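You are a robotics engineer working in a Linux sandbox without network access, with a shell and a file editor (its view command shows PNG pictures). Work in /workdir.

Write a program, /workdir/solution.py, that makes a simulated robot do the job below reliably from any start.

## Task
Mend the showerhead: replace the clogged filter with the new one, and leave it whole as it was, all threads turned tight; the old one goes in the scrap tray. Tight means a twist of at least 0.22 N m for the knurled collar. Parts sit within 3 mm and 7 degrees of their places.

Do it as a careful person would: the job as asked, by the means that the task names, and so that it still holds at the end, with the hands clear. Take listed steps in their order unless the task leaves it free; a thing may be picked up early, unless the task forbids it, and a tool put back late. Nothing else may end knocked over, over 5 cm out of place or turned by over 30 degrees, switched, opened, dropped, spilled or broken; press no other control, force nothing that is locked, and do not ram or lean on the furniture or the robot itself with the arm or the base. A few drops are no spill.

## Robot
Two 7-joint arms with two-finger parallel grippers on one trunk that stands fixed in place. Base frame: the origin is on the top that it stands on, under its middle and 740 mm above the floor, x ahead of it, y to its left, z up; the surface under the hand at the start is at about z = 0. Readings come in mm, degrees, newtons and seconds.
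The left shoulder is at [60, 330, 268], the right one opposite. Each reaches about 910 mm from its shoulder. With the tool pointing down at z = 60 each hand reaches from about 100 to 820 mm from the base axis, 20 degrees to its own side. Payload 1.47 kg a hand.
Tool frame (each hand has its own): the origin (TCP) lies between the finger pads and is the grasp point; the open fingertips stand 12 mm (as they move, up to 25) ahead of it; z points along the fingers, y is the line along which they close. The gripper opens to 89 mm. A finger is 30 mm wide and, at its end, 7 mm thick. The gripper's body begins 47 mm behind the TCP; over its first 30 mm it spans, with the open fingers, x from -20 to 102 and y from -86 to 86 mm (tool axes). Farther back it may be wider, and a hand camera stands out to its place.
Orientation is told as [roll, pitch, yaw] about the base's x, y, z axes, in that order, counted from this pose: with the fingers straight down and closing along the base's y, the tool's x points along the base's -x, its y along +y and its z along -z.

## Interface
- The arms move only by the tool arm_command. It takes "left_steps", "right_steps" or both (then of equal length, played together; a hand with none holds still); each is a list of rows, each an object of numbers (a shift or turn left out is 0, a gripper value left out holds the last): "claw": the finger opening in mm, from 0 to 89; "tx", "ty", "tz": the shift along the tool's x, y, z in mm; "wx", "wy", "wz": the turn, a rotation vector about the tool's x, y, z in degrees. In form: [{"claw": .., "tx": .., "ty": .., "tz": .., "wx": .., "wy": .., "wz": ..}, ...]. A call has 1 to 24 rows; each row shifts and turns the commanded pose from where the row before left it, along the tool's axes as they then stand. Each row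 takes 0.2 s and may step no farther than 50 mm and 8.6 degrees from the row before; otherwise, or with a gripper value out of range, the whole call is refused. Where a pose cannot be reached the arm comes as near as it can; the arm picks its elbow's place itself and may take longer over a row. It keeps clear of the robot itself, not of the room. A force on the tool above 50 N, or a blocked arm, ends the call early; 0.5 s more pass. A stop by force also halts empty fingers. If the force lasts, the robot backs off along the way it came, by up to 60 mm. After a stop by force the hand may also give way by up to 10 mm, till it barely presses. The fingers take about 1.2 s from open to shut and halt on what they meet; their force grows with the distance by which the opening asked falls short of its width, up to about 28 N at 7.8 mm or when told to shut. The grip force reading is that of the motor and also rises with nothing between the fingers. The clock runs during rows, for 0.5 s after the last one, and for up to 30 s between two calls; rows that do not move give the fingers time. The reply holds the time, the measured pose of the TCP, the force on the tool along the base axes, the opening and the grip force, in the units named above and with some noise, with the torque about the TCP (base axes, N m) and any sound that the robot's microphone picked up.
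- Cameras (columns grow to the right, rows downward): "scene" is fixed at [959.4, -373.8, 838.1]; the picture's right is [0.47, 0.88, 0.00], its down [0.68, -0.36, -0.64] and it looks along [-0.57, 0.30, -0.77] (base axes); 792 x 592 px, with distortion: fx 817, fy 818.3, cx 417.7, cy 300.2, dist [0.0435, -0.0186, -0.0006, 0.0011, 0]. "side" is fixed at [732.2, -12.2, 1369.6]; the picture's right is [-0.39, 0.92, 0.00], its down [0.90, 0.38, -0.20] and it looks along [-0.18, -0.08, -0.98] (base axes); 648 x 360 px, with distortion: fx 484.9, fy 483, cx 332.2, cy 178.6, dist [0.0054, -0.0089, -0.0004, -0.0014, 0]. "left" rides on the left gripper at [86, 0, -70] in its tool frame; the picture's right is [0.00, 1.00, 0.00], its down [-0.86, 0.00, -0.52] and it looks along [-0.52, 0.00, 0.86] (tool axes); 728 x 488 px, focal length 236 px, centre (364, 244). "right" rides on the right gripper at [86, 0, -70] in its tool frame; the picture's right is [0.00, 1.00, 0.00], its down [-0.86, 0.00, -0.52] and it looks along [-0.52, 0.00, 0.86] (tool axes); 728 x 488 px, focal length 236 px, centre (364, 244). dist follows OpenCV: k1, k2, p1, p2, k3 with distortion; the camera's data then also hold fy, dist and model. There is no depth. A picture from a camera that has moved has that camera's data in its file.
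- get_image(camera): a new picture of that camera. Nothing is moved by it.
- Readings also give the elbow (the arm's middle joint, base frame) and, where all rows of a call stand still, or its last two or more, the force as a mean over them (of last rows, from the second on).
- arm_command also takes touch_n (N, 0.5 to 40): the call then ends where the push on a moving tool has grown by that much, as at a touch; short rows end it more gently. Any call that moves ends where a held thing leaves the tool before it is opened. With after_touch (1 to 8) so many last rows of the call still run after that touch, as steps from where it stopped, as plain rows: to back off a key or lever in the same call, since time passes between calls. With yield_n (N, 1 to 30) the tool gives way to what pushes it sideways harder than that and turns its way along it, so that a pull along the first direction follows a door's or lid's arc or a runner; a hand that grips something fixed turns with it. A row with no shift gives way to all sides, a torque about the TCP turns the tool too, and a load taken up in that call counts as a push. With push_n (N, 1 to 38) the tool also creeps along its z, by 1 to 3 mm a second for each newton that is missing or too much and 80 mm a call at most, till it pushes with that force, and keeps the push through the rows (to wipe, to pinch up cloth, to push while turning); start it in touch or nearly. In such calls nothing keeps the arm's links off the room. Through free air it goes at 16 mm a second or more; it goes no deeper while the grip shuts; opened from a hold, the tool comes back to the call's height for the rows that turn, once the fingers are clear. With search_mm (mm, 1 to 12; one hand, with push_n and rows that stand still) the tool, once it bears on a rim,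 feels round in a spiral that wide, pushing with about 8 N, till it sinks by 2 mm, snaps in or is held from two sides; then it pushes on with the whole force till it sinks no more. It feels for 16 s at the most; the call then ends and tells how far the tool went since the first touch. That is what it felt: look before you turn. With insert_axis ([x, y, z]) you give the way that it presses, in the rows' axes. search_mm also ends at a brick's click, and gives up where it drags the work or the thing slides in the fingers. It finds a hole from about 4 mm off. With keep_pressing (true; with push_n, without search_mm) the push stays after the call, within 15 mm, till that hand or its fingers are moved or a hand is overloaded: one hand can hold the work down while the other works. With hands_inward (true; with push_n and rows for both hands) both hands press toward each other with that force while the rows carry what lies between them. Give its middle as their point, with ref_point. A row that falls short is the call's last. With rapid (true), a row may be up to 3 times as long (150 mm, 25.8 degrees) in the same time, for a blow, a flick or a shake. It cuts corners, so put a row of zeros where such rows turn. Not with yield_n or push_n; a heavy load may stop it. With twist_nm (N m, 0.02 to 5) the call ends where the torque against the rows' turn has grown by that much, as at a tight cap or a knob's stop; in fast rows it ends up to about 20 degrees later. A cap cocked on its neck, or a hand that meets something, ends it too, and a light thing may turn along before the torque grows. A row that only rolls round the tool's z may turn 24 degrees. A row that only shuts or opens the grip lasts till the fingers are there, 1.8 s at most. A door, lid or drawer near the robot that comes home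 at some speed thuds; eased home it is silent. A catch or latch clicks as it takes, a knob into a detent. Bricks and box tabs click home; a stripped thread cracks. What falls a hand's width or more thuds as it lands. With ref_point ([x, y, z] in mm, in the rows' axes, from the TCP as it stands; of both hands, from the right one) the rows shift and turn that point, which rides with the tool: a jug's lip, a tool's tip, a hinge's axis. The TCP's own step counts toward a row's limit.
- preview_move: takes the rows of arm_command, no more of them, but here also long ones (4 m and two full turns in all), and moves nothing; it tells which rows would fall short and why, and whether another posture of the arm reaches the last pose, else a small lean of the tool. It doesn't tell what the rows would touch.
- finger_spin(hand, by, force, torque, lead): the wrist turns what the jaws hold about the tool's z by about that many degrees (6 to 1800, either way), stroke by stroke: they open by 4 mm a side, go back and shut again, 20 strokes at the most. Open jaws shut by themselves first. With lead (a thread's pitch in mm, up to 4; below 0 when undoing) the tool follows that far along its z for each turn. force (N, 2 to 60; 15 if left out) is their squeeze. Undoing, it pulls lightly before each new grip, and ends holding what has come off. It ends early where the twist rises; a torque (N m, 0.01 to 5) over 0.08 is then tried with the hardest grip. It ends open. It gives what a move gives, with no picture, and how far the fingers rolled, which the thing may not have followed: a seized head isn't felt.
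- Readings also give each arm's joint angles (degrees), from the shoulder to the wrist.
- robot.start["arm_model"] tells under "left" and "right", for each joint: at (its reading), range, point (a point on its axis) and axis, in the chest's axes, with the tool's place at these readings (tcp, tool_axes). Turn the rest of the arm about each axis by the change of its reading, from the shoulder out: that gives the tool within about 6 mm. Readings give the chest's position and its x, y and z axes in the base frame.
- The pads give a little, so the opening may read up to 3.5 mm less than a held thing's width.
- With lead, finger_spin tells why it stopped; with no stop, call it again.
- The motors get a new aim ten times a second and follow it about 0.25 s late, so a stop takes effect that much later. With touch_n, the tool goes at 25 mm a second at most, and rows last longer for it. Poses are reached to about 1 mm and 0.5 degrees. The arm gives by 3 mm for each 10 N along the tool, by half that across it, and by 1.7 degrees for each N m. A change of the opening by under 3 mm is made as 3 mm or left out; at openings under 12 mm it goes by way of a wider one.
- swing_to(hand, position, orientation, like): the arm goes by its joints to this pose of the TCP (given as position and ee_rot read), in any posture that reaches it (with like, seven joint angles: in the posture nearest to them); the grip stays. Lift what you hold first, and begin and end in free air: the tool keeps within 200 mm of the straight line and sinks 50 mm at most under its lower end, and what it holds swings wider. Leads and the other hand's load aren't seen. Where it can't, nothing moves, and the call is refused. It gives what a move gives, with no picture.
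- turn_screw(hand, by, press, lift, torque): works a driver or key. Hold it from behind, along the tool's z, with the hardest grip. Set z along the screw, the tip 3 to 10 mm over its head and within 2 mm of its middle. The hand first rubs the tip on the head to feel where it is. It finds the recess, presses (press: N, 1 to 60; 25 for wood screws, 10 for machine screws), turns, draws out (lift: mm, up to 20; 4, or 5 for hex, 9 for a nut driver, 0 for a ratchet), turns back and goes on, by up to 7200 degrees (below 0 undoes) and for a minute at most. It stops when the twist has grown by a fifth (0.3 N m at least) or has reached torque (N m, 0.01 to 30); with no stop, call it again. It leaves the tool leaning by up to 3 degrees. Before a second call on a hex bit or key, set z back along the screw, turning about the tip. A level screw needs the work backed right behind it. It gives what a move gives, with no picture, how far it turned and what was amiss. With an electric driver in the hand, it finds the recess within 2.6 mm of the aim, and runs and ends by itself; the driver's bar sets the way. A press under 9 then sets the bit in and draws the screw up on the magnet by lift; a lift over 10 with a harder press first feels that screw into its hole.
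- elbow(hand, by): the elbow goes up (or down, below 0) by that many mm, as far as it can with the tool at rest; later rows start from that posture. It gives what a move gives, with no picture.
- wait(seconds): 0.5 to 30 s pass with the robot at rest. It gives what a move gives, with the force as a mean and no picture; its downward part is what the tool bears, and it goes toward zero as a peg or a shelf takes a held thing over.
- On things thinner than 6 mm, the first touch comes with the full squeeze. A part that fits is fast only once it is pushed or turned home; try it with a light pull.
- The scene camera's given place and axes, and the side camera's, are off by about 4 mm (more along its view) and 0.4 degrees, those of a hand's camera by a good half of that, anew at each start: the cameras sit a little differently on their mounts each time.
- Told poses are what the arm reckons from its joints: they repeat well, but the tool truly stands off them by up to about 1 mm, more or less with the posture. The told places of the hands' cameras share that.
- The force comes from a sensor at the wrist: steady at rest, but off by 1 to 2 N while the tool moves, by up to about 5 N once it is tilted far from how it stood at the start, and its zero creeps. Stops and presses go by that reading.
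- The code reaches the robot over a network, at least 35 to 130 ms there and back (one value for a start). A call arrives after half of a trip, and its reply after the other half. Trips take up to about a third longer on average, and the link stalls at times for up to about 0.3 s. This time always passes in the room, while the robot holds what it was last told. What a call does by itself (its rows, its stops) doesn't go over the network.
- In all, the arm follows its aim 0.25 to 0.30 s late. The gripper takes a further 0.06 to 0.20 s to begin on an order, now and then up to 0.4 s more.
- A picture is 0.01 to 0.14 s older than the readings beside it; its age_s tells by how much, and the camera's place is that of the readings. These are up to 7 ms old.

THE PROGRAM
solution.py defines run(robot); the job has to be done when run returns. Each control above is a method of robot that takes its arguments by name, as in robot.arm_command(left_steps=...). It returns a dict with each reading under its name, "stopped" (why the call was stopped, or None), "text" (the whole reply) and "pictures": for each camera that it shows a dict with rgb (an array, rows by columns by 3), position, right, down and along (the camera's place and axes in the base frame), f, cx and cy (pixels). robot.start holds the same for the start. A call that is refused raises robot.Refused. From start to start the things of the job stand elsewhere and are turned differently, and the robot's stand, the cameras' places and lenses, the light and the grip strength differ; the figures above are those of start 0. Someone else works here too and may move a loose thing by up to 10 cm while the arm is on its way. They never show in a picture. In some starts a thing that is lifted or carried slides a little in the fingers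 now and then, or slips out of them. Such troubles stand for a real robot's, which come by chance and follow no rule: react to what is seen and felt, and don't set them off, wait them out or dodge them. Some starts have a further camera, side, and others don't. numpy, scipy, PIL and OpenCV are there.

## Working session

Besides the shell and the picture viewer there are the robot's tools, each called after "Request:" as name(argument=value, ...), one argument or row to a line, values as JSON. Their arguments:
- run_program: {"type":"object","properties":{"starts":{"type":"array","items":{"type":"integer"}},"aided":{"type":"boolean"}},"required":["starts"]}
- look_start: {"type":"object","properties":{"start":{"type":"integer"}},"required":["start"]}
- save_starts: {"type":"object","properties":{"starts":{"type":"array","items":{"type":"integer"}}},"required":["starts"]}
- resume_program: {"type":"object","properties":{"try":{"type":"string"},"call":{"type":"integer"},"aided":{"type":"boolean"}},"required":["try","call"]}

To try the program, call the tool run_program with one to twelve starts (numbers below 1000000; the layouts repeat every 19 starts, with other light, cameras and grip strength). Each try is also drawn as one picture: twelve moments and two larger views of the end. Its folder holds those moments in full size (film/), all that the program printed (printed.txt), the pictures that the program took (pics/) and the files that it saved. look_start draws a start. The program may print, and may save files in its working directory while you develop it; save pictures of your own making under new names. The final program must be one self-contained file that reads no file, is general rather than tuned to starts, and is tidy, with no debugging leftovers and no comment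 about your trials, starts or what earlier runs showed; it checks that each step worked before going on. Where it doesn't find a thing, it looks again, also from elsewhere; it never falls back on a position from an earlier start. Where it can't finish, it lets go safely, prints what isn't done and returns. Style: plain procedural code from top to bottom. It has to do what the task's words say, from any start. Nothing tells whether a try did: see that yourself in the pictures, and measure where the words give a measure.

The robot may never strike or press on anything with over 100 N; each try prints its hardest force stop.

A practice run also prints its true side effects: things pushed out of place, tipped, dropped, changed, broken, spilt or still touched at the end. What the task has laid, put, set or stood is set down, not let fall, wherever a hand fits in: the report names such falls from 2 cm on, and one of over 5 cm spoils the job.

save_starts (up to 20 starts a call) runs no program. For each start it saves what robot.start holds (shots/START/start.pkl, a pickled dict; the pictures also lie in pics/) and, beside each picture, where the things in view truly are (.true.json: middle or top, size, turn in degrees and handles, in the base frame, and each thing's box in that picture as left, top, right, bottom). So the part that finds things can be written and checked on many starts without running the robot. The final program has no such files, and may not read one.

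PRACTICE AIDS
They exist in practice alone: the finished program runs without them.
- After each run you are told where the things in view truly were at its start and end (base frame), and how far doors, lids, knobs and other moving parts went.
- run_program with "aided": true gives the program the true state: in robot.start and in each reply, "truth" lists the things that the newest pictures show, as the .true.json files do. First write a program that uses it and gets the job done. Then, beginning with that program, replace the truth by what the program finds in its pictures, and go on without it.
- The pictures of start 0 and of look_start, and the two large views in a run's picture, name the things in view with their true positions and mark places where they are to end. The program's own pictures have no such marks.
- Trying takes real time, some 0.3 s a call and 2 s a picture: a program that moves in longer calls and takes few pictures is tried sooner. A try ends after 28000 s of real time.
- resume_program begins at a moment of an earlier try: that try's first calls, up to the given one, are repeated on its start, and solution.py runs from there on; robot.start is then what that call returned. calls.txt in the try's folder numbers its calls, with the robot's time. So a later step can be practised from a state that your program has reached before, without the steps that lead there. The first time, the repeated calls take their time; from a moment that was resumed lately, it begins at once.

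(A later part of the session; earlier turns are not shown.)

```bash
cd /workdir; cat tmp/src/30_see*
```

```text
# ---------------------------------------------------------------- pictures

def project(view, points):
    """Pixel coordinates and depths of points of the base frame."""
    local = (points - view.eye.astype(points.dtype)) @ view.axes.T.astype(points.dtype)
    depth = np.maximum(local[..., 2], 5)
    x, y = local[..., 0] / depth, local[..., 1] / depth
    if view.distortion is not None:
        k1, k2, p1, p2, k3 = map(float, view.distortion)
        r = np.minimum(x * x + y * y, 1)
        gain = 1 + r * (k1 + r * (k2 + r * k3))
        x, y = x * gain + 2 * p1 * x * y + p2 * (r + 2 * x * x), y * gain + 2 * p2 * x * y + p1 * (r + 2 * y * y)
    return np.stack([x * view.fx + view.cx, y * view.fy + view.cy], -1), depth


def sample(image, pixels):
    flat = np.clip(pixels, -9, 9999).reshape(-1, 2).astype(np.float32)
    padded = np.resize(flat, (len(flat) // 1024 + 1, 1024, 2))
    values = cv2.remap(image, padded, None, cv2.INTER_LINEAR)
    return values.reshape(-1, *image.shape[2:])[:len(flat)].reshape(pixels.shape[:-1] + image.shape[2:])


def in_sight(view, points):
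    """Pixel coordinates of points, and whether each is in the picture with nothing known in front of it."""
    pixels, depth = project(view, points)
    return pixels, (depth > 20) & (sample(view.nearness, pixels) * depth < 1) & (sample(view.frame, pixels) > 0.99)


def hide(view, points, wholly=False):
    """Marks what lies behind the convex body with these corners as hidden, or wholly all that shows in its outline."""
    pixels, depth = project(view, points)
    if depth.min() > 5:
        mask = np.zeros(view.frame.shape, np.uint8)
        cv2.fillConvexPoly(mask, cv2.convexHull(np.clip(pixels, -9999, 9999).astype(np.int32)), 1)
        np.maximum(view.nearness, 1 if wholly else 1 / depth.mean(), out=view.nearness, where=mask > 0)


def hide_robot(view, camera):
    ball = unit(box_points((-1, -1, -1), (1, 1, 1), 1))
    for hand, shoulder in SHOULDER.items():
        if hand != camera:
            for *centre, radius in arm_model(hand, tool_pose(hand)[None])[0][0]:
                hide(view, centre + 1.15 * radius * ball)
        for z, radius in ((0, 58), (60, 50), (120, 55), (180, 65), (240, 70)):
            hide(view, shoulder * [1, 1, 0] + np.vstack([ring(radius, z), ring(radius, z + 60)]))
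    hide(view, np.vstack([ring(47), ring(47, 85)]))
    hide(view, box_points((-108, -30, 85), (72, 30, 116), 200))
    for z in range(110, 900, 130):
        hide(view, np.vstack([ring(24, h) - [0.26 * (h - 110), 0, 0] for h in (z, z + 130)]))
    if camera in SHOULDER:
        for low, high in hand_boxes(job.reading[camera + "_width"])[:6]:
            corners = box_points(np.maximum(low, [-99, -99, -62]), high, 200)
            hide(view, view.tcp + corners @ view.tool.T, True)
        view.nearness[int(view.cy + 0.72 * view.fy):] = 1


def leaflet_points(across, z):
    """Points of the leaflet's slanted board, in its own axes."""
    across, z = (a.ravel() for a in np.meshgrid(across, z))
    return np.stack([across, z / LEAFLET_SLOPE - LEAFLET_HALF_DEPTH, z], -1)


def hide_things(view, subject):
    """Marks what lies behind the leaflet, the showerhead and the parts other than the subject as hidden."""
    if job.leaflet is not None:
        for across in np.arange(-LEAFLET_HALF_WIDTH, LEAFLET_HALF_WIDTH, 70):
            for z in np.arange(0, LEAFLET_TOP, 53):
                tile = leaflet_points([across - 5, across + 75], [z, z + 58])
                hide(view, tile @ turn(job.leaflet[2]).T + job.leaflet * [1, 1, 0], view.wary)
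    if job.head is not None and (subject is None or job.parts[subject].where != "head"):
        hide(view, job.head + np.vstack([ring(34, 10), ring(30, 85), ring(22, 110)]))
    for name, part in job.parts.items():
        in_front = part.where in ("table", "tray", "hand") or (subject, name, part.where) == ("collar", "face", "head")
        if name != subject and in_front:
            centre, axis = part_pose(name)
            hide(view, centre + body_points(name, axis, 3))


def make_view(camera, picture, subject=None):
    """A picture with its camera's data, its colours and edges, and a map of what is hidden in it.

    A wary view is one for a search: in it, a part must show its colour, and the leaflet's pictures do not count.
    """
    rgb = np.asarray(picture["rgb"], np.float32)
    view = SimpleNamespace(
        eye=np.array(picture["position"], float), distortion=picture.get("dist"), colours={},
        axes=np.array([picture["right"], picture["down"], picture["along"]], float),
        fx=float(picture["f"]), fy=float(picture.get("fy", picture["f"])),
        cx=float(picture["cx"]) - 0.5, cy=float(picture["cy"]) - 0.5, rgb=cv2.GaussianBlur(rgb, (0, 0), 0.6),
        frame=np.ones(rgb.shape[:2], np.float32), nearness=np.zeros(rgb.shape[:2], np.float32),
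        wary=subject is None or job.parts[subject].where == "lost")
    if camera in SHOULDER:
        place, axes = job.mount[camera]
        view.tcp, view.tool = np.array(job.reading[camera + "_position"]), view.axes.T @ axes
        view.eye = view.tcp + view.tool @ place

    level = np.log(cv2.GaussianBlur(rgb, (0, 0), 0.9) + 8)
    chroma = level[..., ::2] - level[..., 1:2]
    some, mat = chroma[::4, ::4].reshape(-1, 2), np.array(COLOURS["mat"])
    for within in (0.16, 0.1, 0.08):
        close = np.linalg.norm(some - mat, axis=1) < within
        mat = np.median(some[close], 0) if close.sum() > 200 else mat
    view.chroma = chroma - (mat - COLOURS["mat"]).astype(np.float32)
    view.light = level[..., 1] - np.median(level[::4, ::4, 1].ravel()[close] if close.any() else level)

    red = view.rgb[..., 0]
    view.dark = 1 - red / (cv2.morphologyEx(red, cv2.MORPH_CLOSE, np.ones((11, 11), np.uint8)) + 1)
    gx, gy = (cv2.Sobel(level, cv2.CV_32F, *order) / 8 for order in ((1, 0), (0, 1)))
    xx, yy, xy = (cv2.GaussianBlur(dot(a, b), (0, 0), 0.9) for a, b in ((gx, gx), (gy, gy), (gx, gy)))
    weak = 0.0006 + 4 * np.median((xx + yy)[::4, ::4].ravel()[close] if close.any() else 0)
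    view.edges = np.dstack([xx - yy, 2 * xy]) / (xx + yy + weak)[..., None].astype(np.float32)
    hide_robot(view, camera)
    hide_things(view, subject)
    return view


def look(camera, subject=None):
    return make_view(camera, job.robot.get_image(camera=camera)["pictures"][camera], subject)


def close_look(hand, subject):
    """A picture from a hand's camera, once the arm has come to rest."""
    call("wait", seconds=0.5)
    check_hold(hand)
    return look(hand, subject)


def colour_map(view, colour):
    """How well each pixel fits any shade of a colour, from 0 to 1; with no colour, how much of an edge it shows."""
    if colour is None:
        return np.linalg.norm(view.edges, axis=-1)
    if colour not in view.colours:
        misfit = np.inf
        for shade in np.atleast_2d(COLOURS[colour]).astype(np.float32):
            off, strength = view.chroma - shade, np.linalg.norm(shade)
            along = off @ unit(shade)
            across = (dot(off, off) - along ** 2) / (0.055 + 0.08 * strength) ** 2
            misfit = np.minimum(misfit, across + (along / (0.055 + 0.22 * strength)) ** 2)
        darkest = {"cream": -0.3, "grey": -1.0}.get(colour, -1.6)
        view.colours[colour] = (np.exp(-misfit / 2) * np.clip((view.light - darkest) / 0.3, 0, 1)).astype(np.float32)
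    return view.colours[colour]


def top_view(views, colour, z, near, reach):
    """Maps of a colour at the height z, within reach of a place: its mean over the views, and its highest value."""
    (i0, j0), (i1, j1) = cell_of(np.array(near[:2]) - reach), cell_of(np.array(near[:2]) + reach)
    patch = np.s_[i0:i1 + 1, j0:j1 + 1]
    points = np.dstack([job.cells[patch], np.full_like(job.cells[patch][..., 0], z)])
    total, count, highest = np.zeros((3, CELLS, CELLS), np.float32)
    for view in views:
        pixels, seen = in_sight(view, points)
        value = sample(colour_map(view, colour), pixels) * seen
        total[patch] += value
        count[patch] += seen
        highest[patch] = np.maximum(highest[patch], value)
    return (total + 0.06) / (count + 0.2), highest


def match(views, layers, near, reach, step, yaws):
    """The place (x, y, yaw) where layers of (colour, points at one height, weight) fit best, and their score."""
    size = reach + max(np.abs(points[:, :2]).max() for _, points, _ in layers)
    maps = {key: top_view(views, *key, near, size)[0] for key in {(colour, p[0, 2]) for colour, p, _ in layers}}
    span = np.arange(-reach, reach + 1, step)
    places = np.stack(np.meshgrid(near[0] + span, near[1] + span, yaws), -1).reshape(-1, 3)
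    places = places[map_at(job.inside, places) > 30]
    steps = np.array([step, step, yaws[1] - yaws[0] if len(yaws) > 1 else 0])
    for _ in range(4):
        along, across, scores = heading(places[:, 2]), heading(places[:, 2] + 90), 0
        for colour, points, weight in layers:
            for x, y, z in points:
                scores += weight / len(points) * map_at(maps[colour, z], places + x * along + y * across)
        best = places[np.argsort(-scores)[:12]]
        steps = steps / 2
        places = (best[:, None] + (np.indices((5, 5, 5)).reshape(3, -1).T - 2) * steps).reshape(-1, 3)
    return best[0], scores.max()


def rectangle(half_x, half_y, z, step):
    points = box_points((-half_x, -half_y, -step), (half_x, half_y, step), step)
    return points[points[:, 2] == 0] + z * UP


def find_head(views):
    layers = [("wood", ring(43, PLATE_TOP, 24), 0.4), ("grey", np.vstack([ring(6, 111, 4), ring(15, 111, 8)]), 0.3),
              ("mat", ring(82, 0, 24), 0.3)]
    place, score = match(views, layers, (350, 0), 800, 10, [0])
    return place * [1, 1, 0] if score > 0.45 else None


def find_tray(views, near=(350, 0), reach=800):
    layers = [("red", rectangle(60, 45, TRAY_RIM, 12), 0.5), ("red", rectangle(54, 39, 0, 12), 0.5),
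              ("red", rectangle(70, 55, TRAY_RIM, 12), -0.3), ("red", rectangle(68, 53, 0, 12), -0.3)]
    place, score = match(views, layers, near, reach, 16, np.arange(0, 180, 20))
    return place if score > 0.3 else None


def find_leaflet(views):
    inside, outside = np.arange(-200, 201, 25), [-228, 228]
    layers = [("mat", np.c_[inside, np.full(len(inside), -LEAFLET_HALF_DEPTH - 14), 0 * inside], 0.25),
              ("mat", leaflet_points(inside, [10]), -0.25)]
    for z in (10, 70, 135, 200, 255):
        layers += [("cream", leaflet_points(inside, [z]), 0.15), ("cream", leaflet_points(outside, [z]), -0.06)]
    place, score = match(views, layers, (200, 0), 750, 30, np.arange(0, 360, 10))
    return place if score > 0.35 else None


def map_table(views):
    """Adds the mat that the views show to what is known of it, and maps how far inside its outline each cell lies."""
    job.mat |= top_view(views, "mat", 0, (200, 0), 1100)[1] > 0.6
    mat = 1 - grown(1 - job.mat.astype(np.uint8), 8)
    labels = cv2.connectedComponents(grown(mat, 40))[1]
    own = (labels == np.bincount(labels[mat > 0]).argmax()) & (mat > 0)
    table = np.zeros((CELLS, CELLS), np.uint8)
    cv2.fillConvexPoly(table, cv2.convexHull(cv2.findNonZero(own.astype(np.uint8))), 1)
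    within, beyond = (cv2.distanceTransform(area, cv2.DIST_L2, 5) for area in (table, 1 - table))
    job.inside = CELL * (within - beyond)


def map_obstacles():
    """Works out what stands in the way: the leaflet, the wall along the table's edge behind it, and anything tall
    that may stand where neither mat nor a known thing was seen."""
    heights = stand_heights()
    if job.leaflet is not None:
        across, back = in_axes_of(job.leaflet, job.cells)
        board = (abs(across) < LEAFLET_HALF_WIDTH + 5) & (abs(back) < LEAFLET_HALF_DEPTH + 4)
        slope = np.clip((back + LEAFLET_HALF_DEPTH + 6) * LEAFLET_SLOPE, 0, LEAFLET_TOP + 4)
        heights = np.maximum(heights, board * slope).astype(np.float32)
        normals = heading(job.leaflet[2] + np.arange(60, 121))
        edges = (job.cells[abs(job.inside) < 6] @ normals[:, :2].T).max(0)
        nearest = np.argmin(edges - normals @ job.leaflet)
        job.wall = np.r_[normals[nearest], edges[nearest]]
    parts = [(part.centre, 60) for part in job.parts.values() if part.where == "table"]
    for thing, radius in [(job.head, 105), (job.tray, 110)] + parts:
        if thing is not None:
            job.mat |= np.linalg.norm(job.cells - thing[:2], axis=-1) < radius
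    explained = job.mat | (grown(heights, 30) > 0) | (job.inside < 0)
    clutter = grown(1 - grown(explained.astype(np.uint8), 12), 16) > 0
    set_room(np.maximum(heights, CLUTTER_TOP * clutter).astype(np.float32))


def unhidden(shape, points, eye):
    """Which points of a part, in its own axes, the part itself leaves in sight from the eye."""
    rays = eye - points
    rise = np.where(abs(rays[:, 2]) < 1e-6, 1e-6, rays[:, 2])
    clear = np.ones(len(points), bool)
    for bore, radius, low, high in shape.solids:
        ends = np.sort([(low + 1 - points[:, 2]) / rise, (high - 1 - points[:, 2]) / rise], axis=0).clip(0, 1)
        nearest = np.clip(-dot(points[:, :2], rays[:, :2]) / dot(rays[:, :2], rays[:, :2]), *ends)
        radii = np.linalg.norm(points[:, :2] + np.vstack([nearest, ends])[..., None] * rays[:, :2], axis=-1)
        clear &= (radii.min(0) > radius - 0.5) | (radii.max(0) < bore + 0.3) | (ends[1] <= ends[0])
    return clear


def outline(name, centre, axis, eye, spacing):
    """What shows of a part: points on its edges, the edges' directions, and points of its colour."""
    shape, frame = SHAPES[name], frame_of(axis, eye - centre)
    eye = (eye - centre) @ frame
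    points = [ring(radius, z, int(6.3 * (radius + 5) / spacing)) for radius, z in shape.rings]
    directions = [unit(np.cross(UP, p)) for p in points]
    for _, radius, low, high in shape.solids:
        if eye[0] > radius:
            graze = np.degrees(np.arccos(radius / eye[0]))
            heights = np.arange(low + spacing / 2, high, 2 * spacing)[:, None] * UP
            points += [radius * heading(side * graze) + heights for side in (1, -1)]
            directions += [UP + 0 * heights] * 2
    points, directions = np.vstack(points), np.vstack(directions)
    paint = np.vstack([np.zeros((0, 3))] + [ring(radius, z, 12) for radius, z in shape.paint])
    clear = unhidden(shape, points, eye)
    sunk = job.parts[name].where == "head" and abs(axis[2]) > 0.75
    if sunk and (name != "face" or job.parts["collar"].where == "head"):
        clear &= points[:, 2] * np.sign(axis[2]) > shape.bare
    return points[clear] @ frame.T, directions[clear] @ frame.T, paint[unhidden(shape, paint, eye)] @ frame.T


def edge_normals(view, points, directions):
    pixels, seen = in_sight(view, points)
    along = unit(project(view, points + 0.1 * directions)[0] - pixels)
    return pixels, along[..., ::-1] * [1, -1], seen


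def shows_dots(view, name, centre, axis):
    return bool(SHAPES[name].dots) and angle_between(axis, unit(view.eye - centre)) < 62


def dottedness(view, name, centres, axis):
    """How clearly the circles of dots show on a part's top, from 0 to 1."""
    shape, frame = SHAPES[name], frame_of(axis, view.eye - centres[0])
    on, off = (np.vstack([ring(radius + shift, shape.height / 2, 29) for radius in shape.dots]) @ frame.T
               for shift in (0, -3))
    on, off = (np.minimum(sample(view.dark, project(view, centres[:, None] + p)[0]), 0.4).mean(1) for p in (on, off))
    return np.clip((on - off) / 0.12, 0, 1)


def part_scores(view, name, centres, axis, spacing=4.0):
    """How well the picture shows the part at each of the centres, from 0 to about 1."""
    points, directions, paint = outline(name, centres.mean(0), axis, view.eye, spacing)
    pixels, normals, seen = edge_normals(view, centres[:, None] + points, directions)
    edges, (nx, ny) = sample(view.edges, pixels), np.moveaxis(normals, -1, 0)
    agreement = (edges[..., 0] * (nx * nx - ny * ny) + edges[..., 1] * 2 * nx * ny) * seen
    scores = agreement.sum(1) / np.maximum(seen.sum(1), 0.6 * len(points) + 0.1)
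    if "filter" in name and job.parts[name].where != "hand":
        nipple = points @ axis > 22.5
        scores += 0.3 * (agreement - 0.2 * seen)[:, nipple].sum(1) / max(nipple.sum(), 20 / spacing)
    if shows_dots(view, name, centres.mean(0), axis):
        scores = 0.65 * scores + 0.35 * dottedness(view, name, centres, axis)
    if len(paint):
        pixels, seen = in_sight(view, centres[:, None] + paint)
        coloured = (sample(colour_map(view, SHAPES[name].colour), pixels) * seen).sum(1)
        least = 0.3 if view.wary else 1 if job.parts[name].where == "hand" else 0.7
        scores *= np.clip(least + 1.5 * coloured / np.maximum(seen.sum(1), 0.5 * len(paint)), 0, 1)
    return scores


def edge_marks(view, name, centre, axis, reach):
    """Points of a part's outline with the pixels of the edges near them, the edges' normals and their weights."""
    points, directions, _ = outline(name, centre, axis, view.eye, 1.5)
    pixels, normals, seen = edge_normals(view, centre + points, directions)
    offsets = np.arange(-reach - 1, reach + 1.1, 0.5)
    profile = sample(view.rgb, pixels[:, None] + offsets[:, None] * normals[:, None])
    slope, offsets = np.linalg.norm(profile[:, 2:] - profile[:, :-2], axis=-1), offsets[1:-1]
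    peaks = (slope[:, 1:-1] >= slope[:, :-2]) & (slope[:, 1:-1] > slope[:, 2:])
    merit = peaks * slope[:, 1:-1] / (slope[:, 1:-1] + 10) * np.exp(-(offsets[1:-1] / reach) ** 2)
    rows, best = np.arange(len(points)), merit.argmax(1) + 1
    before, at, after = (slope[rows, best + i] for i in (-1, 0, 1))
    shift = offsets[best] + np.clip(0.25 * (after - before) / np.maximum(2 * at - before - after, 1e-3), -0.3, 0.3)
    return points, pixels + shift[:, None] * normals, normals, seen * peaks.any(1) * at / (at + 12)


def dot_marks(view, name, centre, axis):
    """The same for the dark dots on the top of the face or the disc, each taken to lie on one of its circles."""
    shape, top = SHAPES[name], centre + axis * SHAPES[name].height / 2
    if not shows_dots(view, name, centre, axis):
        return np.zeros((0, 3)), np.zeros((0, 2)), np.zeros((0, 2)), np.zeros(0)
    rim = project(view, top + ring(shape.dots[-1] + 3) @ frame_of(axis, view.eye - centre).T)[0]
    dark = view.dark * cv2.fillConvexPoly(np.zeros(view.dark.shape, np.uint8), np.int32(np.rint(rim)), 1)
    dark = np.maximum(dark - max(0.15, 0.5 * dark.max()), 0)
    count, labels = cv2.connectedComponents((dark > 0).astype(np.uint8), connectivity=4)
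    rows, columns = np.nonzero(dark)
    mass, u, v = (np.bincount(labels[rows, columns], dark[rows, columns] * a, count)[1:] for a in (1, columns, rows))
    pixels = np.c_[u / mass, v / mass]
    rays = np.c_[(pixels - (view.cx, view.cy)) / (view.fx, view.fy), np.ones(len(pixels))] @ view.axes
    spots = view.eye - top + rays * (dot(top - view.eye, axis) / dot(rays, axis))[:, None]
    off = abs(np.linalg.norm(spots, axis=1)[:, None] - shape.dots)
    points = top + unit(spots) * np.array(shape.dots)[off.argmin(1), None]
    _, normals, seen = edge_normals(view, points, unit(np.cross(axis, spots)))
    return points - centre, pixels, normals, 2.5 * seen * (off.min(1) < 2)


def refine(view, name, centre, axis, give, frame=np.eye(3)):
    """Draws a part's pose onto the picture's edges. give: how far it may shift and turn on the frame's axes."""
    def moved(change):
        change = change * give
        return centre + frame @ change[:3], Rotation.from_rotvec(frame @ change[3:], degrees=True)

    def misfit(change):
        middle, rotation = moved(change)
        off = weights * dot(project(view, middle + rotation.apply(points))[0] - pixels, normals)
        return np.r_[off / np.sqrt(np.sqrt(1 + (off / outlier) ** 4)), 1.5 * change]

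    change = np.zeros(6)
    for reach, outlier in ((4, 1.6), (3, 1), (2, 0.6), (2, 0.4)):
        middle, rotation = moved(change)
        pose = view, name, middle, rotation.apply(axis)
        points, pixels, normals, weights = map(np.concatenate, zip(edge_marks(*pose, reach), dot_marks(*pose)))
        points = rotation.inv().apply(points)
        change = least_squares(misfit, change, max_nfev=8).x
    middle, rotation = moved(change)
    return middle, rotation.apply(axis)


def best_fit(view, name, guesses, give, frame=np.eye(3), near=None, rough=False):
    """Of guesses (centres, axis), the pose that the picture bears out best: (score, centre, axis).

    A pose loses score by turning the part over, and the more so if the view does not show the collar's lip well.
    With near, it also loses by its distance from that point and by any smaller turn. Rough guesses get a second round.
    """
    def scores(centres, axis, spacing):
        turned = angle_between(axis, known)
        loss = overturn * (turned > 120)
        if near is not None:
            loss += 0.006 * np.linalg.norm(centres - near, axis=1) + 0.004 * min(turned, 180 - turned)
        return part_scores(view, name, centres, axis, spacing) - loss

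    def best_of(guesses):
        rated = [(scores(centres, axis, 4), centres, axis) for centres, axis in guesses]
        rated.sort(key=lambda item: -item[0].max())
        return [(centres[each.argmax()], axis) for each, centres, axis in rated]

    middle, known = part_pose(name)
    overturn = 0.3 if name == "collar" and not 0.35 < abs(unit(view.eye - middle) @ known) < 0.93 else 0.04
    ranked = best_of(guesses)
    if rough:
        ranked = best_of((spread(centre, 7.5, 1.5), way * frame_of(axis, UP) @ lean) for centre, axis in ranked[:14]
                         for lean in [UP] + tilted([10], 6) for way in (1, -1))
    fits = [refine(view, name, centre, axis, np.array(give), frame) for centre, axis in ranked[:5 + 3 * rough]]
    return max(((scores(centre[None], axis, 2)[0], centre, axis) for centre, axis in fits), key=lambda item: item[0])
```

```bash
cd /workdir; cat tmp/src/40_move* tmp/src/50_find*
```

```text
# ---------------------------------------------------------------- moving the arms

def tool_pose(hand):
    """The measured pose, with its yaw counted on from the one last asked for."""
    pose = np.array([*job.reading[hand + "_position"], *job.reading[hand + "_ee_rot"]], float)
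    if hand in job.aim:
        pose[5] = job.aim[hand][5] + wrapped(pose[5] - job.aim[hand][5])
    return pose


def part_pose(name):
    """A part's middle and axis in the base frame, also while it is held."""
    part = job.parts[name]
    if part.where != "hand":
        return part.centre, part.axis
    pose = tool_pose(part.hand)
    return pose[:3] + tool_axes(pose) @ part.centre, tool_axes(pose) @ part.axis


def held_by(hand):
    return next((name for name, part in job.parts.items() if part.where == "hand" and part.hand == hand), None)


def leave(name, where):
    """Notes that a part is no longer in the hand."""
    part = job.parts[name]
    part.centre, part.axis = part_pose(name)
    part.where, part.misses, part.searches, part.fell = where, [], 0, where == "lost"


def lose(name, why):
    """Gives a part up for lost, so that it is looked for anew, and raises Trouble."""
    part = job.parts[name]
    part.where, part.misses = "lost", part.misses + [part.centre]
    raise Trouble(f"the {name} {why}")


def call(control, **arguments):
    try:
        reply = getattr(job.robot, control)(**arguments)
    except job.robot.Refused as refusal:
        raise Trouble(f"the robot refused a call: {refusal}")
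    if control != "preview_move":
        job.reading.update((key, value) for key, value in reply.items() if key.startswith(("left_", "right_")))
    return reply


def rows_along(poses):
    """Rows from pose to pose. Shifts count in tenths of a millimetre, so each row makes up for the one before it."""
    rows, place = [], poses[0][:3]
    for a, b in zip(poses, poses[1:]):
        axes = tool_axes(a)
        shift = np.round((b[:3] - place) @ axes, 1)
        place = place + axes @ shift
        step = [*shift, *Rotation.from_matrix(axes.T @ tool_axes(b)).as_rotvec(degrees=True)]
        rows.append(dict(zip(("tx", "ty", "tz", "wx", "wy", "wz"), map(float, step))))
    return rows


def check_hold(hand):
    """Raises Trouble if the part that the hand held has left it; low down, the jaws may have shut on another one."""
    name, pose = held_by(hand), tool_pose(hand)
    if name and job.reading[hand + "_width"] < job.parts[name].width - 6:
        call("wait", seconds=2)
        width = job.parts[name].width = job.reading[hand + "_width"]
        if width < 4 or lowest_finger(pose, width) < clear_height(pose) - 12:
            leave(name, "lost")
            set_jaws(hand, opening_for(name))
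            lose(name, "slipped out of the fingers")


def move(hand, *corners, claw=None, step=40, **options):
    """Sets the jaws, then goes in straight lines through the corners. True if a touch or twist, as asked, ended it."""
    corners = np.array([job.aim[hand], *corners], float)
    corners[:, 5] = np.unwrap(corners[:, 5], period=360)
    poses = np.vstack([corners[0], between(corners, step, 8.2)])
    for first in range(0, len(poses) - 1, 23):
        path = poses[first:first + 24]
        rows = ([{"claw": float(claw)}] if claw and not first else []) + rows_along(path)
        reply = call("arm_command", **{hand + "_steps": rows}, **options)
        stopped, short = reply["stopped"] or "", any("out of reach" in key for key in reply)
        job.aim[hand] = path[-1]
        if "row's line" in stopped:
            line = np.vstack([path[0], between(path, 0.2, 0.2)])
            job.aim[hand] = line[np.argmin(np.linalg.norm(line - tool_pose(hand), axis=1))]
        elif stopped or short:
            job.aim[hand] = tool_pose(hand)
        check_hold(hand)
        if "was asked" in stopped or "amount asked" in stopped:
            return True
        if stopped or short:
            raise Trouble(f"the {hand} arm was held up: {stopped or 'out of reach'}")
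    return False


def set_jaws(hand, opening):
    call("arm_command", **{hand + "_steps": [{"claw": float(opening)}]})
    return job.reading[hand + "_width"]


def raise_elbow(hand):
    """Puts the elbow up, where the routes take it to be, if it has strayed."""
    if np.linalg.norm(job.reading[hand + "_elbow"] - arm_model(hand, job.aim[hand][None])[0][0, 0, :3]) > 70:
        call("elbow", hand=hand, by=200)
        job.aim[hand] = tool_pose(hand)
        check_hold(hand)


def objection(hand, route):
    """What the robot has against a route, if anything."""
    dense = np.vstack([route[0], between(route, 10, 4)])
    some = dense[np.unique(np.linspace(0, len(dense) - 1, 25).round().astype(int))]
    text = call("preview_move", **{hand + "_steps": rows_along(some)})["text"]
    return "" if "every row is in reach" in text else text


def follow(hand, route):
    """Takes a route through free air, with a short halt at each corner."""
    corners = [route[0]] + [b for a, b in zip(route, route[1:]) if abs(b - a).max() > 0.01]
    step = 25 if held_by(hand) else 40
    move(hand, *between(np.repeat(corners, 2, axis=0), step - 0.1, 8)[len(corners) > 1:], step=step)
    job.aim[hand] = job.aim[hand] + 0.4 * (tool_pose(hand) - job.aim[hand])


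def lookouts(hand, target):
    """Poses high over the table with the hand's camera toward a point, and what speaks against each."""
    places = spread(SHOULDER[hand] * [1, 1, 0], 650, 50)
    places = places[map_at(job.inside, places) > -40]
    poses = np.vstack([poses_at(places + z * UP, 0, bearing(target - places)) for z in (340, 420)])
    costs = pose_costs(hand, poses, 89) + np.linalg.norm(poses[:, :3] - job.aim[hand][:3], axis=1) / 150
    costs += np.clip(360 - np.linalg.norm((poses[:, :3] - SHOULDER[hand])[:, :2], axis=1), 0, None) / 25
    costs += np.clip(60 - np.sign(SHOULDER[hand][1]) * poses[:, 1], 0, None) / 25
    return poses[costs < BLOCKED], costs[costs < BLOCKED]


def make_way(hand, path):
    """Takes the idle hand away from a path of the other one, if there is a way."""
    raise_elbow(hand)
    poses, costs = lookouts(hand, job.head if job.head is not None else path[-1][:3])
    gaps = arm_gaps(OTHER[hand], path, poses)
    costs = costs + np.clip(200 - gaps, 0, None) / 20 + BLOCKED * (gaps < 30)
    for _ in range(6):
        if costs.min(initial=BLOCKED) < BLOCKED:
            pose = poses[costs.argmin()]
            for route in plan_routes(hand, pose, job.reading[hand + "_width"], mind_other=True)[:2]:
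                if not objection(hand, route):
                    return follow(hand, route)
            costs += 20 * (np.linalg.norm((poses - pose)[:, :2], axis=1) < 120)


def travel(hand, goal, then=None):
    """Takes the hand to a pose in free air by a clear route; the other arm makes way, also for the pose after it."""
    raise_elbow(hand)
    name, load, then = held_by(hand), None, goal if then is None else then
    if name:
        load = job.parts[name].centre + body_points(name, job.parts[name].axis)
    for route in plan_routes(hand, goal, job.reading[hand + "_width"], load)[:4]:
        onward = route + [np.r_[then[:5], route[-1][5]]]
        path, against = between(onward, 50, 25), objection(hand, onward)
        if "other arm" in against or arm_gaps(hand, path, job.aim[OTHER[hand]])[0] < 20:
            make_way(OTHER[hand], path)
            against = objection(hand, onward)
        if not against:
            follow(hand, route)
            return raise_elbow(hand)
    job.unreached[hand].append(then)
    raise Trouble(f"the {hand} hand finds no way to {goal.round()}")


def look_toward(hand, target):
    """Takes the hand to a high place from which its camera sees a point well; it stays put if there is none."""
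    poses, costs = lookouts(hand, target)
    costs += abs(np.linalg.norm((poses[:, :3] - target)[:, :2], axis=1) - 180) / 40
    costs += np.clip(60 - arm_gaps(OTHER[hand], job.aim[OTHER[hand]], poses), 0, None) / 10
    for i in np.argsort(costs)[:3]:
        try:
            return travel(hand, poses[i])
        except Trouble:
            continue


def rise(hand):
    """Takes the hand straight up until it and what it holds are clear of the parts."""
    pose = job.aim[hand]
    lowest = lowest_finger(pose, job.reading[hand + "_width"])
    if held_by(hand):
        centre, axis = part_pose(held_by(hand))
        lowest = min(lowest, centre[2] - support(held_by(hand), axis))
    if lowest < clear_height(pose):
        move(hand, raised(pose, clear_height(pose) - lowest), step=15)


# ---------------------------------------------------------------- finding things

def look_around(subject=None):
    views = [look(camera, subject) for camera in job.cameras]
    map_table(views)
    return views


def somewhere(near, reach):
    """A point of the table, picked by chance."""
    places = spread(near * [1, 1, 0], reach, reach / 5)
    return places[np.argmax((map_at(job.inside, places) > 60) + job.dice.random(len(places)))]


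def survey(start):
    """Finds the showerhead, the tray and the leaflet, from as many places as it takes."""
    first = [make_view(camera, picture) for camera, picture in start["pictures"].items()]
    map_table(first)
    job.head, job.leaflet = find_head(first), find_leaflet(first)
    map_obstacles()
    for attempt in range(6):
        for hand, shoulder in SHOULDER.items():
            look_toward(hand, somewhere(shoulder * [6, 0.5, 0], 350) if attempt else shoulder * [2, 0.3, 0])
        views = first + look_around()
        job.head, job.tray, job.leaflet = find_head(views), find_tray(views), find_leaflet(views)
        map_obstacles()
        if job.head is not None and job.tray is not None:
            for name in ("collar", "face", "disc", "old filter"):
                job.parts[name].centre = seat_of(name)
            return
    raise GiveUp(f"the {'showerhead' if job.head is None else 'scrap tray'} was not found")


def seat_of(name):
    return job.head + (job.collar_height if name == "collar" else SHAPES[name].seat) * UP


def floor_at(point):
    """What a part at this point would lie on: (its name, its height)."""
    along, across = in_axes_of(job.tray, point)
    if abs(along) < 63 and abs(across) < 48:
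        return "tray", TRAY_FLOOR
    return "table", PLATE_TOP * (np.linalg.norm((point - job.head)[:2]) < 58)


def tilted(tilts, count):
    return [np.cos(np.radians(t)) * UP + np.sin(np.radians(t)) * h for t in tilts for h in ring(1, 0, count)]


def resting_poses(name, point, reach, step, axes=None):
    """Guesses (centres, axis) for a part on the floor near a point: standing, upside down or lying."""
    axes = axes or [UP] + [-UP] * (name != "disc") + tilted([96 if name == "face" else 90], 16)
    floor = point * [1, 1, 0] + floor_at(point)[1] * UP
    return [(spread(floor + support(name, axis) * UP, reach, step), axis) for axis in axes]


def poses_on_head(name):
    """Guesses for a part on the showerhead: at its seat, and otherwise too high, leaning, across it or upside down."""
    seat = seat_of(name)
    places = np.vstack([spread(seat + z * UP, 9, 3) for z in np.arange(0, 135 - SHAPES[name].seat, 4)])
    crooked = [(places, axis) for axis in [UP] + tilted([15, 30], 8)]
    if "filter" in name:
        across = np.vstack([spread(job.head + z * UP, 18, 3) for z in (94, 98, 102)])
        crooked += [(across, axis) for axis in tilted([50, 70, 90, 115], 14)]
        crooked += [(spread(seat - z * UP, 3, 1), -UP) for z in (0, 8)]
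    return [(spread(seat, 3, 0.75), UP)], crooked


def poses_on_table(name, reach):
    """Guesses for a part within reach of its place: at rest, and otherwise leaning, if anything is there to lean on."""
    centre, leaning = job.parts[name].centre, []
    if map_at(height_map(22, (name,)), spread(centre, 16, 16)).any():
        leaning = resting_poses(name, centre, reach, 3, tilted([18, 40, 62] + [118, 160] * (name != "disc"), 12))
    return resting_poses(name, centre, reach, 2), leaning


def sight(name, hand, reach, least=0.3):
    """Measures a part in a close picture, as at rest or else as lying crooked; it is lost if it scores below least.

    A small reach only refines its pose.
    """
    part, view = job.parts[name], close_look(hand, name)
    view.wary, on_head = least > 0.3, part.where == "head"
    wide = on_head or reach > 8
    if on_head:
        guesses, crooked = poses_on_head(name)
    elif wide:
        guesses, crooked = poses_on_table(name, reach)
    else:
        guesses = [(spread(part.centre, reach, 1), way * part.axis) for way in (1, -1)]
    score, centre, axis = best_fit(view, name, guesses, (3, 3, 0.4, 1, 1, 6), near=None if wide else part.centre)
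    if wide and score < (0.8 if on_head else 0.65):
        other = best_fit(view, name, crooked + guesses, (4, 4, 4, 8, 8, 8), rough=score < 0.45 and "filter" in name)
        if other[0] > max(score + (0.1 if on_head else 0.17), 0.6 if on_head and "filter" in name else 0.4):
            score, centre, axis = other
    if score < least:
        if wide:
            lose(name, "is not where it was expected")
        return
    part.centre, part.axis = centre, -axis if name == "disc" and axis[2] < 0 else axis
    if not on_head:
        part.where = floor_at(centre)[0]


def likely_places(view, name, near, count):
    """The places of the table where this picture shows most of a part's colour, those near a point first."""
    shape = SHAPES[name]
    cue = cv2.GaussianBlur(top_view([view], shape.colour, 0.6 * shape.height, (250, 0), 950)[1], (0, 0), 10 / CELL)
    cue *= (job.inside > 0) & (stand_heights() < 60)
    if near is not None:
        cue /= 1 + (np.linalg.norm(job.cells - near[:2], axis=-1) / 350) ** 2
    peaks = (cue >= grown(cue, 28)) & (cue > 0.03)
    return [np.r_[place, 0] for place in job.cells[peaks][np.argsort(-cue[peaks])[:count]]]


def spot_part(name, views, near):
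    """The place where the pictures together show a part best: (score, centre, axis).

    From afar it does not show which end of a standing part is up, so it is taken to be the right way up.
    """
    part, found = job.parts[name], [(0, None, None)]
    for view in views:
        for place in likely_places(view, name, near, 5):
            guesses = resting_poses(name, place, 21, 3)
            scores = [part_scores(view, name, centres, axis, 6) for centres, axis in guesses]
            best = np.argmax([s.max() for s in scores])
            centre, axis = guesses[best][0][scores[best].argmax()], guesses[best][1]
            if scores[best].max() > 0.2:
                axis = UP if axis[2] < -0.9 else axis
                misses = sum(np.linalg.norm(centre - miss) < 20 for miss in part.misses)
                each = [part_scores(other, name, spread(centre, 12, 2), axis).max() for other in views
                        if in_sight(other, spread(centre, 10, 10))[1].mean() > 0.7]
                found.append((sum(each) / (len(each) + 0.5) * 0.7 ** misses, centre, axis))
    return max(found, key=lambda item: item[0])


def screened(name, hand, poses):
    """Whether anything stands between a part and the hand's camera, at each pose."""
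    part = job.parts[name]
    eyes = poses[:, :3] + tool_axes(poses) @ job.mount[hand][0]
    rays = part.centre + (eyes - part.centre)[:, None] * np.linspace(0.2, 0.9, 12)[:, None]
    return (map_at(height_map(10, (name, part.where)), rays) > rays[..., 2]).any(1)


def inspect(name, least):
    """Whether a part shows, to a hand that goes close above it, at the place where it is taken to be."""
    part, yaws, options = job.parts[name], np.arange(0, 360, 20), []
    for hand in [job.hand] if part.where == "head" else SHOULDER:
        for ahead, up in ((0, 25), (0, 80), (60, 50)):
            poses = poses_at(part.centre + ahead * heading(yaws), 0, yaws)
            poses[:, 2] = clear_height(poses) + up
            costs = pose_costs(hand, poses, 76) + (ahead + up) / 10 + 2 * (hand != job.hand)
            costs += abs(wrapped(yaws - job.aim[hand][5] - 100 * (part.searches - 1))) / 60
            costs += 12 * screened(name, hand, poses)
            if part.where != "head" and clear_height(part.centre) > 100:
                costs += abs(wrapped(yaws - bearing(job.head - part.centre))) / 30
            options.append((costs.min(), hand, poses[costs.argmin()]))
    _, hand, pose = min(options, key=lambda option: option[0])
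    misses = part.misses + [part.centre]
    try:
        set_jaws(hand, 76)
        travel(hand, pose)
        sight(name, hand, 24, least)
    except Trouble:
        part.where, part.misses = "lost", misses
    return part.where != "lost"


def uncover(name):
    """Puts elsewhere a loose part that lies near where a lost one was missed: it may hide it, or be in the way."""
    misses = np.array(job.parts[name].misses)[:, :2]
    for other, part in job.parts.items():
        if part.where == "table" and np.linalg.norm(misses - part.centre[:2], axis=1).min() < 80:
            job.spoiled.append(part.centre)
            pick(other, "table")
            return bring(other, "table")


def search(name):
    """Looks for a lost part, on the showerhead and on the table, from new places each time, until it shows."""
    part = job.parts[name]
    near = part.misses[0] if part.misses else None
    replaced = name == "old filter" and job.parts["new filter"].where == "head"
    while part.searches < 12:
        attempt, part.searches = part.searches, part.searches + 1
        if attempt % 4 < 2 and part.misses and not replaced and np.linalg.norm((near - job.head)[:2]) < 150:
            part.where, part.centre, part.axis = "head", seat_of(name), UP
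            if inspect(name, 0.6 if name == "collar" and attempt % 4 == 0 else 0.42):
                return
        if attempt % 3 == 2 and part.misses:
            uncover(name)
        for hand in SHOULDER if attempt else ():
            look_toward(hand, somewhere(job.head if near is None else near, 60 * attempt))
        score, centre, axis = spot_part(name, look_around(name), near)
        if score > (0.3 if attempt < 3 else 0.22):
            part.where, part.centre, part.axis = floor_at(centre)[0], centre, axis
            if not part.misses or inspect(name, 0.45 if attempt < 6 else 0.35):
                return map_obstacles()
    raise GiveUp(f"the {name} was not found")


def check_grip(name, view):
    """Measures how a part sits in the fingers, where it may have slid or turned. False if it does not show there."""
    part = job.parts[name]
    centre, axis, across = view.tcp + view.tool @ part.centre, view.tool @ part.axis, view.tool[:, 1]
    ray = unit(centre - view.eye)
    places = np.vstack([spread(centre - drop * UP, 1, 0.5, view.tool.T[:2]) for drop in np.arange(-2, 12, 0.7)])
    sunk = best_fit(view, name, [(places, axis)], (1, 2, 3, 0.1, 0.1, 0.1), view.tool, centre)
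    places = centre + np.outer(np.arange(-16, 16.1, 0.8), np.cross(ray, across))
    places = np.vstack([places + depth * ray for depth in range(-15, 16, 3)])
    axes = Rotation.from_rotvec(np.outer(np.arange(-48, 49, 4), across), degrees=True).apply(axis)
    turned = best_fit(view, name, [(places, a) for a in axes], (3, 2, 3, 0.1, 5, 0.1), view.tool, centre)
    score, centre, axis = turned if turned[0] > sunk[0] + 0.04 else sunk
    if score > 0.35:
        part.centre, part.axis = (centre - view.tcp) @ view.tool, squared_up(name, axis @ view.tool)
    return score > 0.35


def agreed_solution(terms, measured):
    """Solves the equations of several measurements, without the one that disagrees if one does: (misfit, solution)."""
    fits = []
    for left_out in range(len(terms), -1, -1):
        a, b = (np.concatenate(rows[:left_out] + rows[left_out + 1:]) for rows in (terms, measured))
        solution = np.linalg.lstsq(a, b, rcond=None)[0]
        fits.append((max(abs(a @ solution - b).max(), 0.6), solution))
    return min(fits, key=lambda fit: fit[0])


def calibrate():
    """Measures the showerhead's axis from several sides, and with it where the working hand's camera truly sits."""
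    hand, terms, measured, views = job.hand, [], [], []
    set_jaws(hand, 76)
    for z, yaw in [(160, job.view_yaws[0])] + [(120, yaw) for yaw in np.linspace(*job.view_yaws, 4)]:
        pose = poses_at(job.head + z * UP, 0, yaw)[0]
        if not views:
            travel(hand, pose)
        elif move(hand, raised(pose, job.aim[hand][2] - z), pose, step=10, touch_n=8):
            raise Trouble("the fingers met something at the showerhead")
        views.append(close_look(hand, "face"))
        guesses = [(spread(seat_of("face") + off * UP, 18, 1.5), UP) for off in range(-6, 9, 2)]
        score, centre, _ = best_fit(views[-1], "face", guesses, (4, 4, 4, 0.1, 0.1, 0.1))
        if score < 0.35:
            raise Trouble("the spray face does not show from close by")
        terms.append(np.c_[np.eye(3)[:, :2], -views[-1].tool])
        measured.append(centre - SHAPES["face"].seat * UP)
        job.head = centre * [1, 1, 0]
    misfit, (x, y, *error) = agreed_solution(terms[1:], measured[1:])
    if misfit > 1 and job.doubt < 1:
        raise Trouble("the views of the spray face do not agree")
    job.head, job.mount[hand] = np.array([x, y, 0]), (job.mount[hand][0] + error, job.mount[hand][1])
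    for name, part in job.parts.items():
        if part.where == "head":
            part.centre = seat_of(name)
    rise(hand)
    map_table(views)
    map_obstacles()
```

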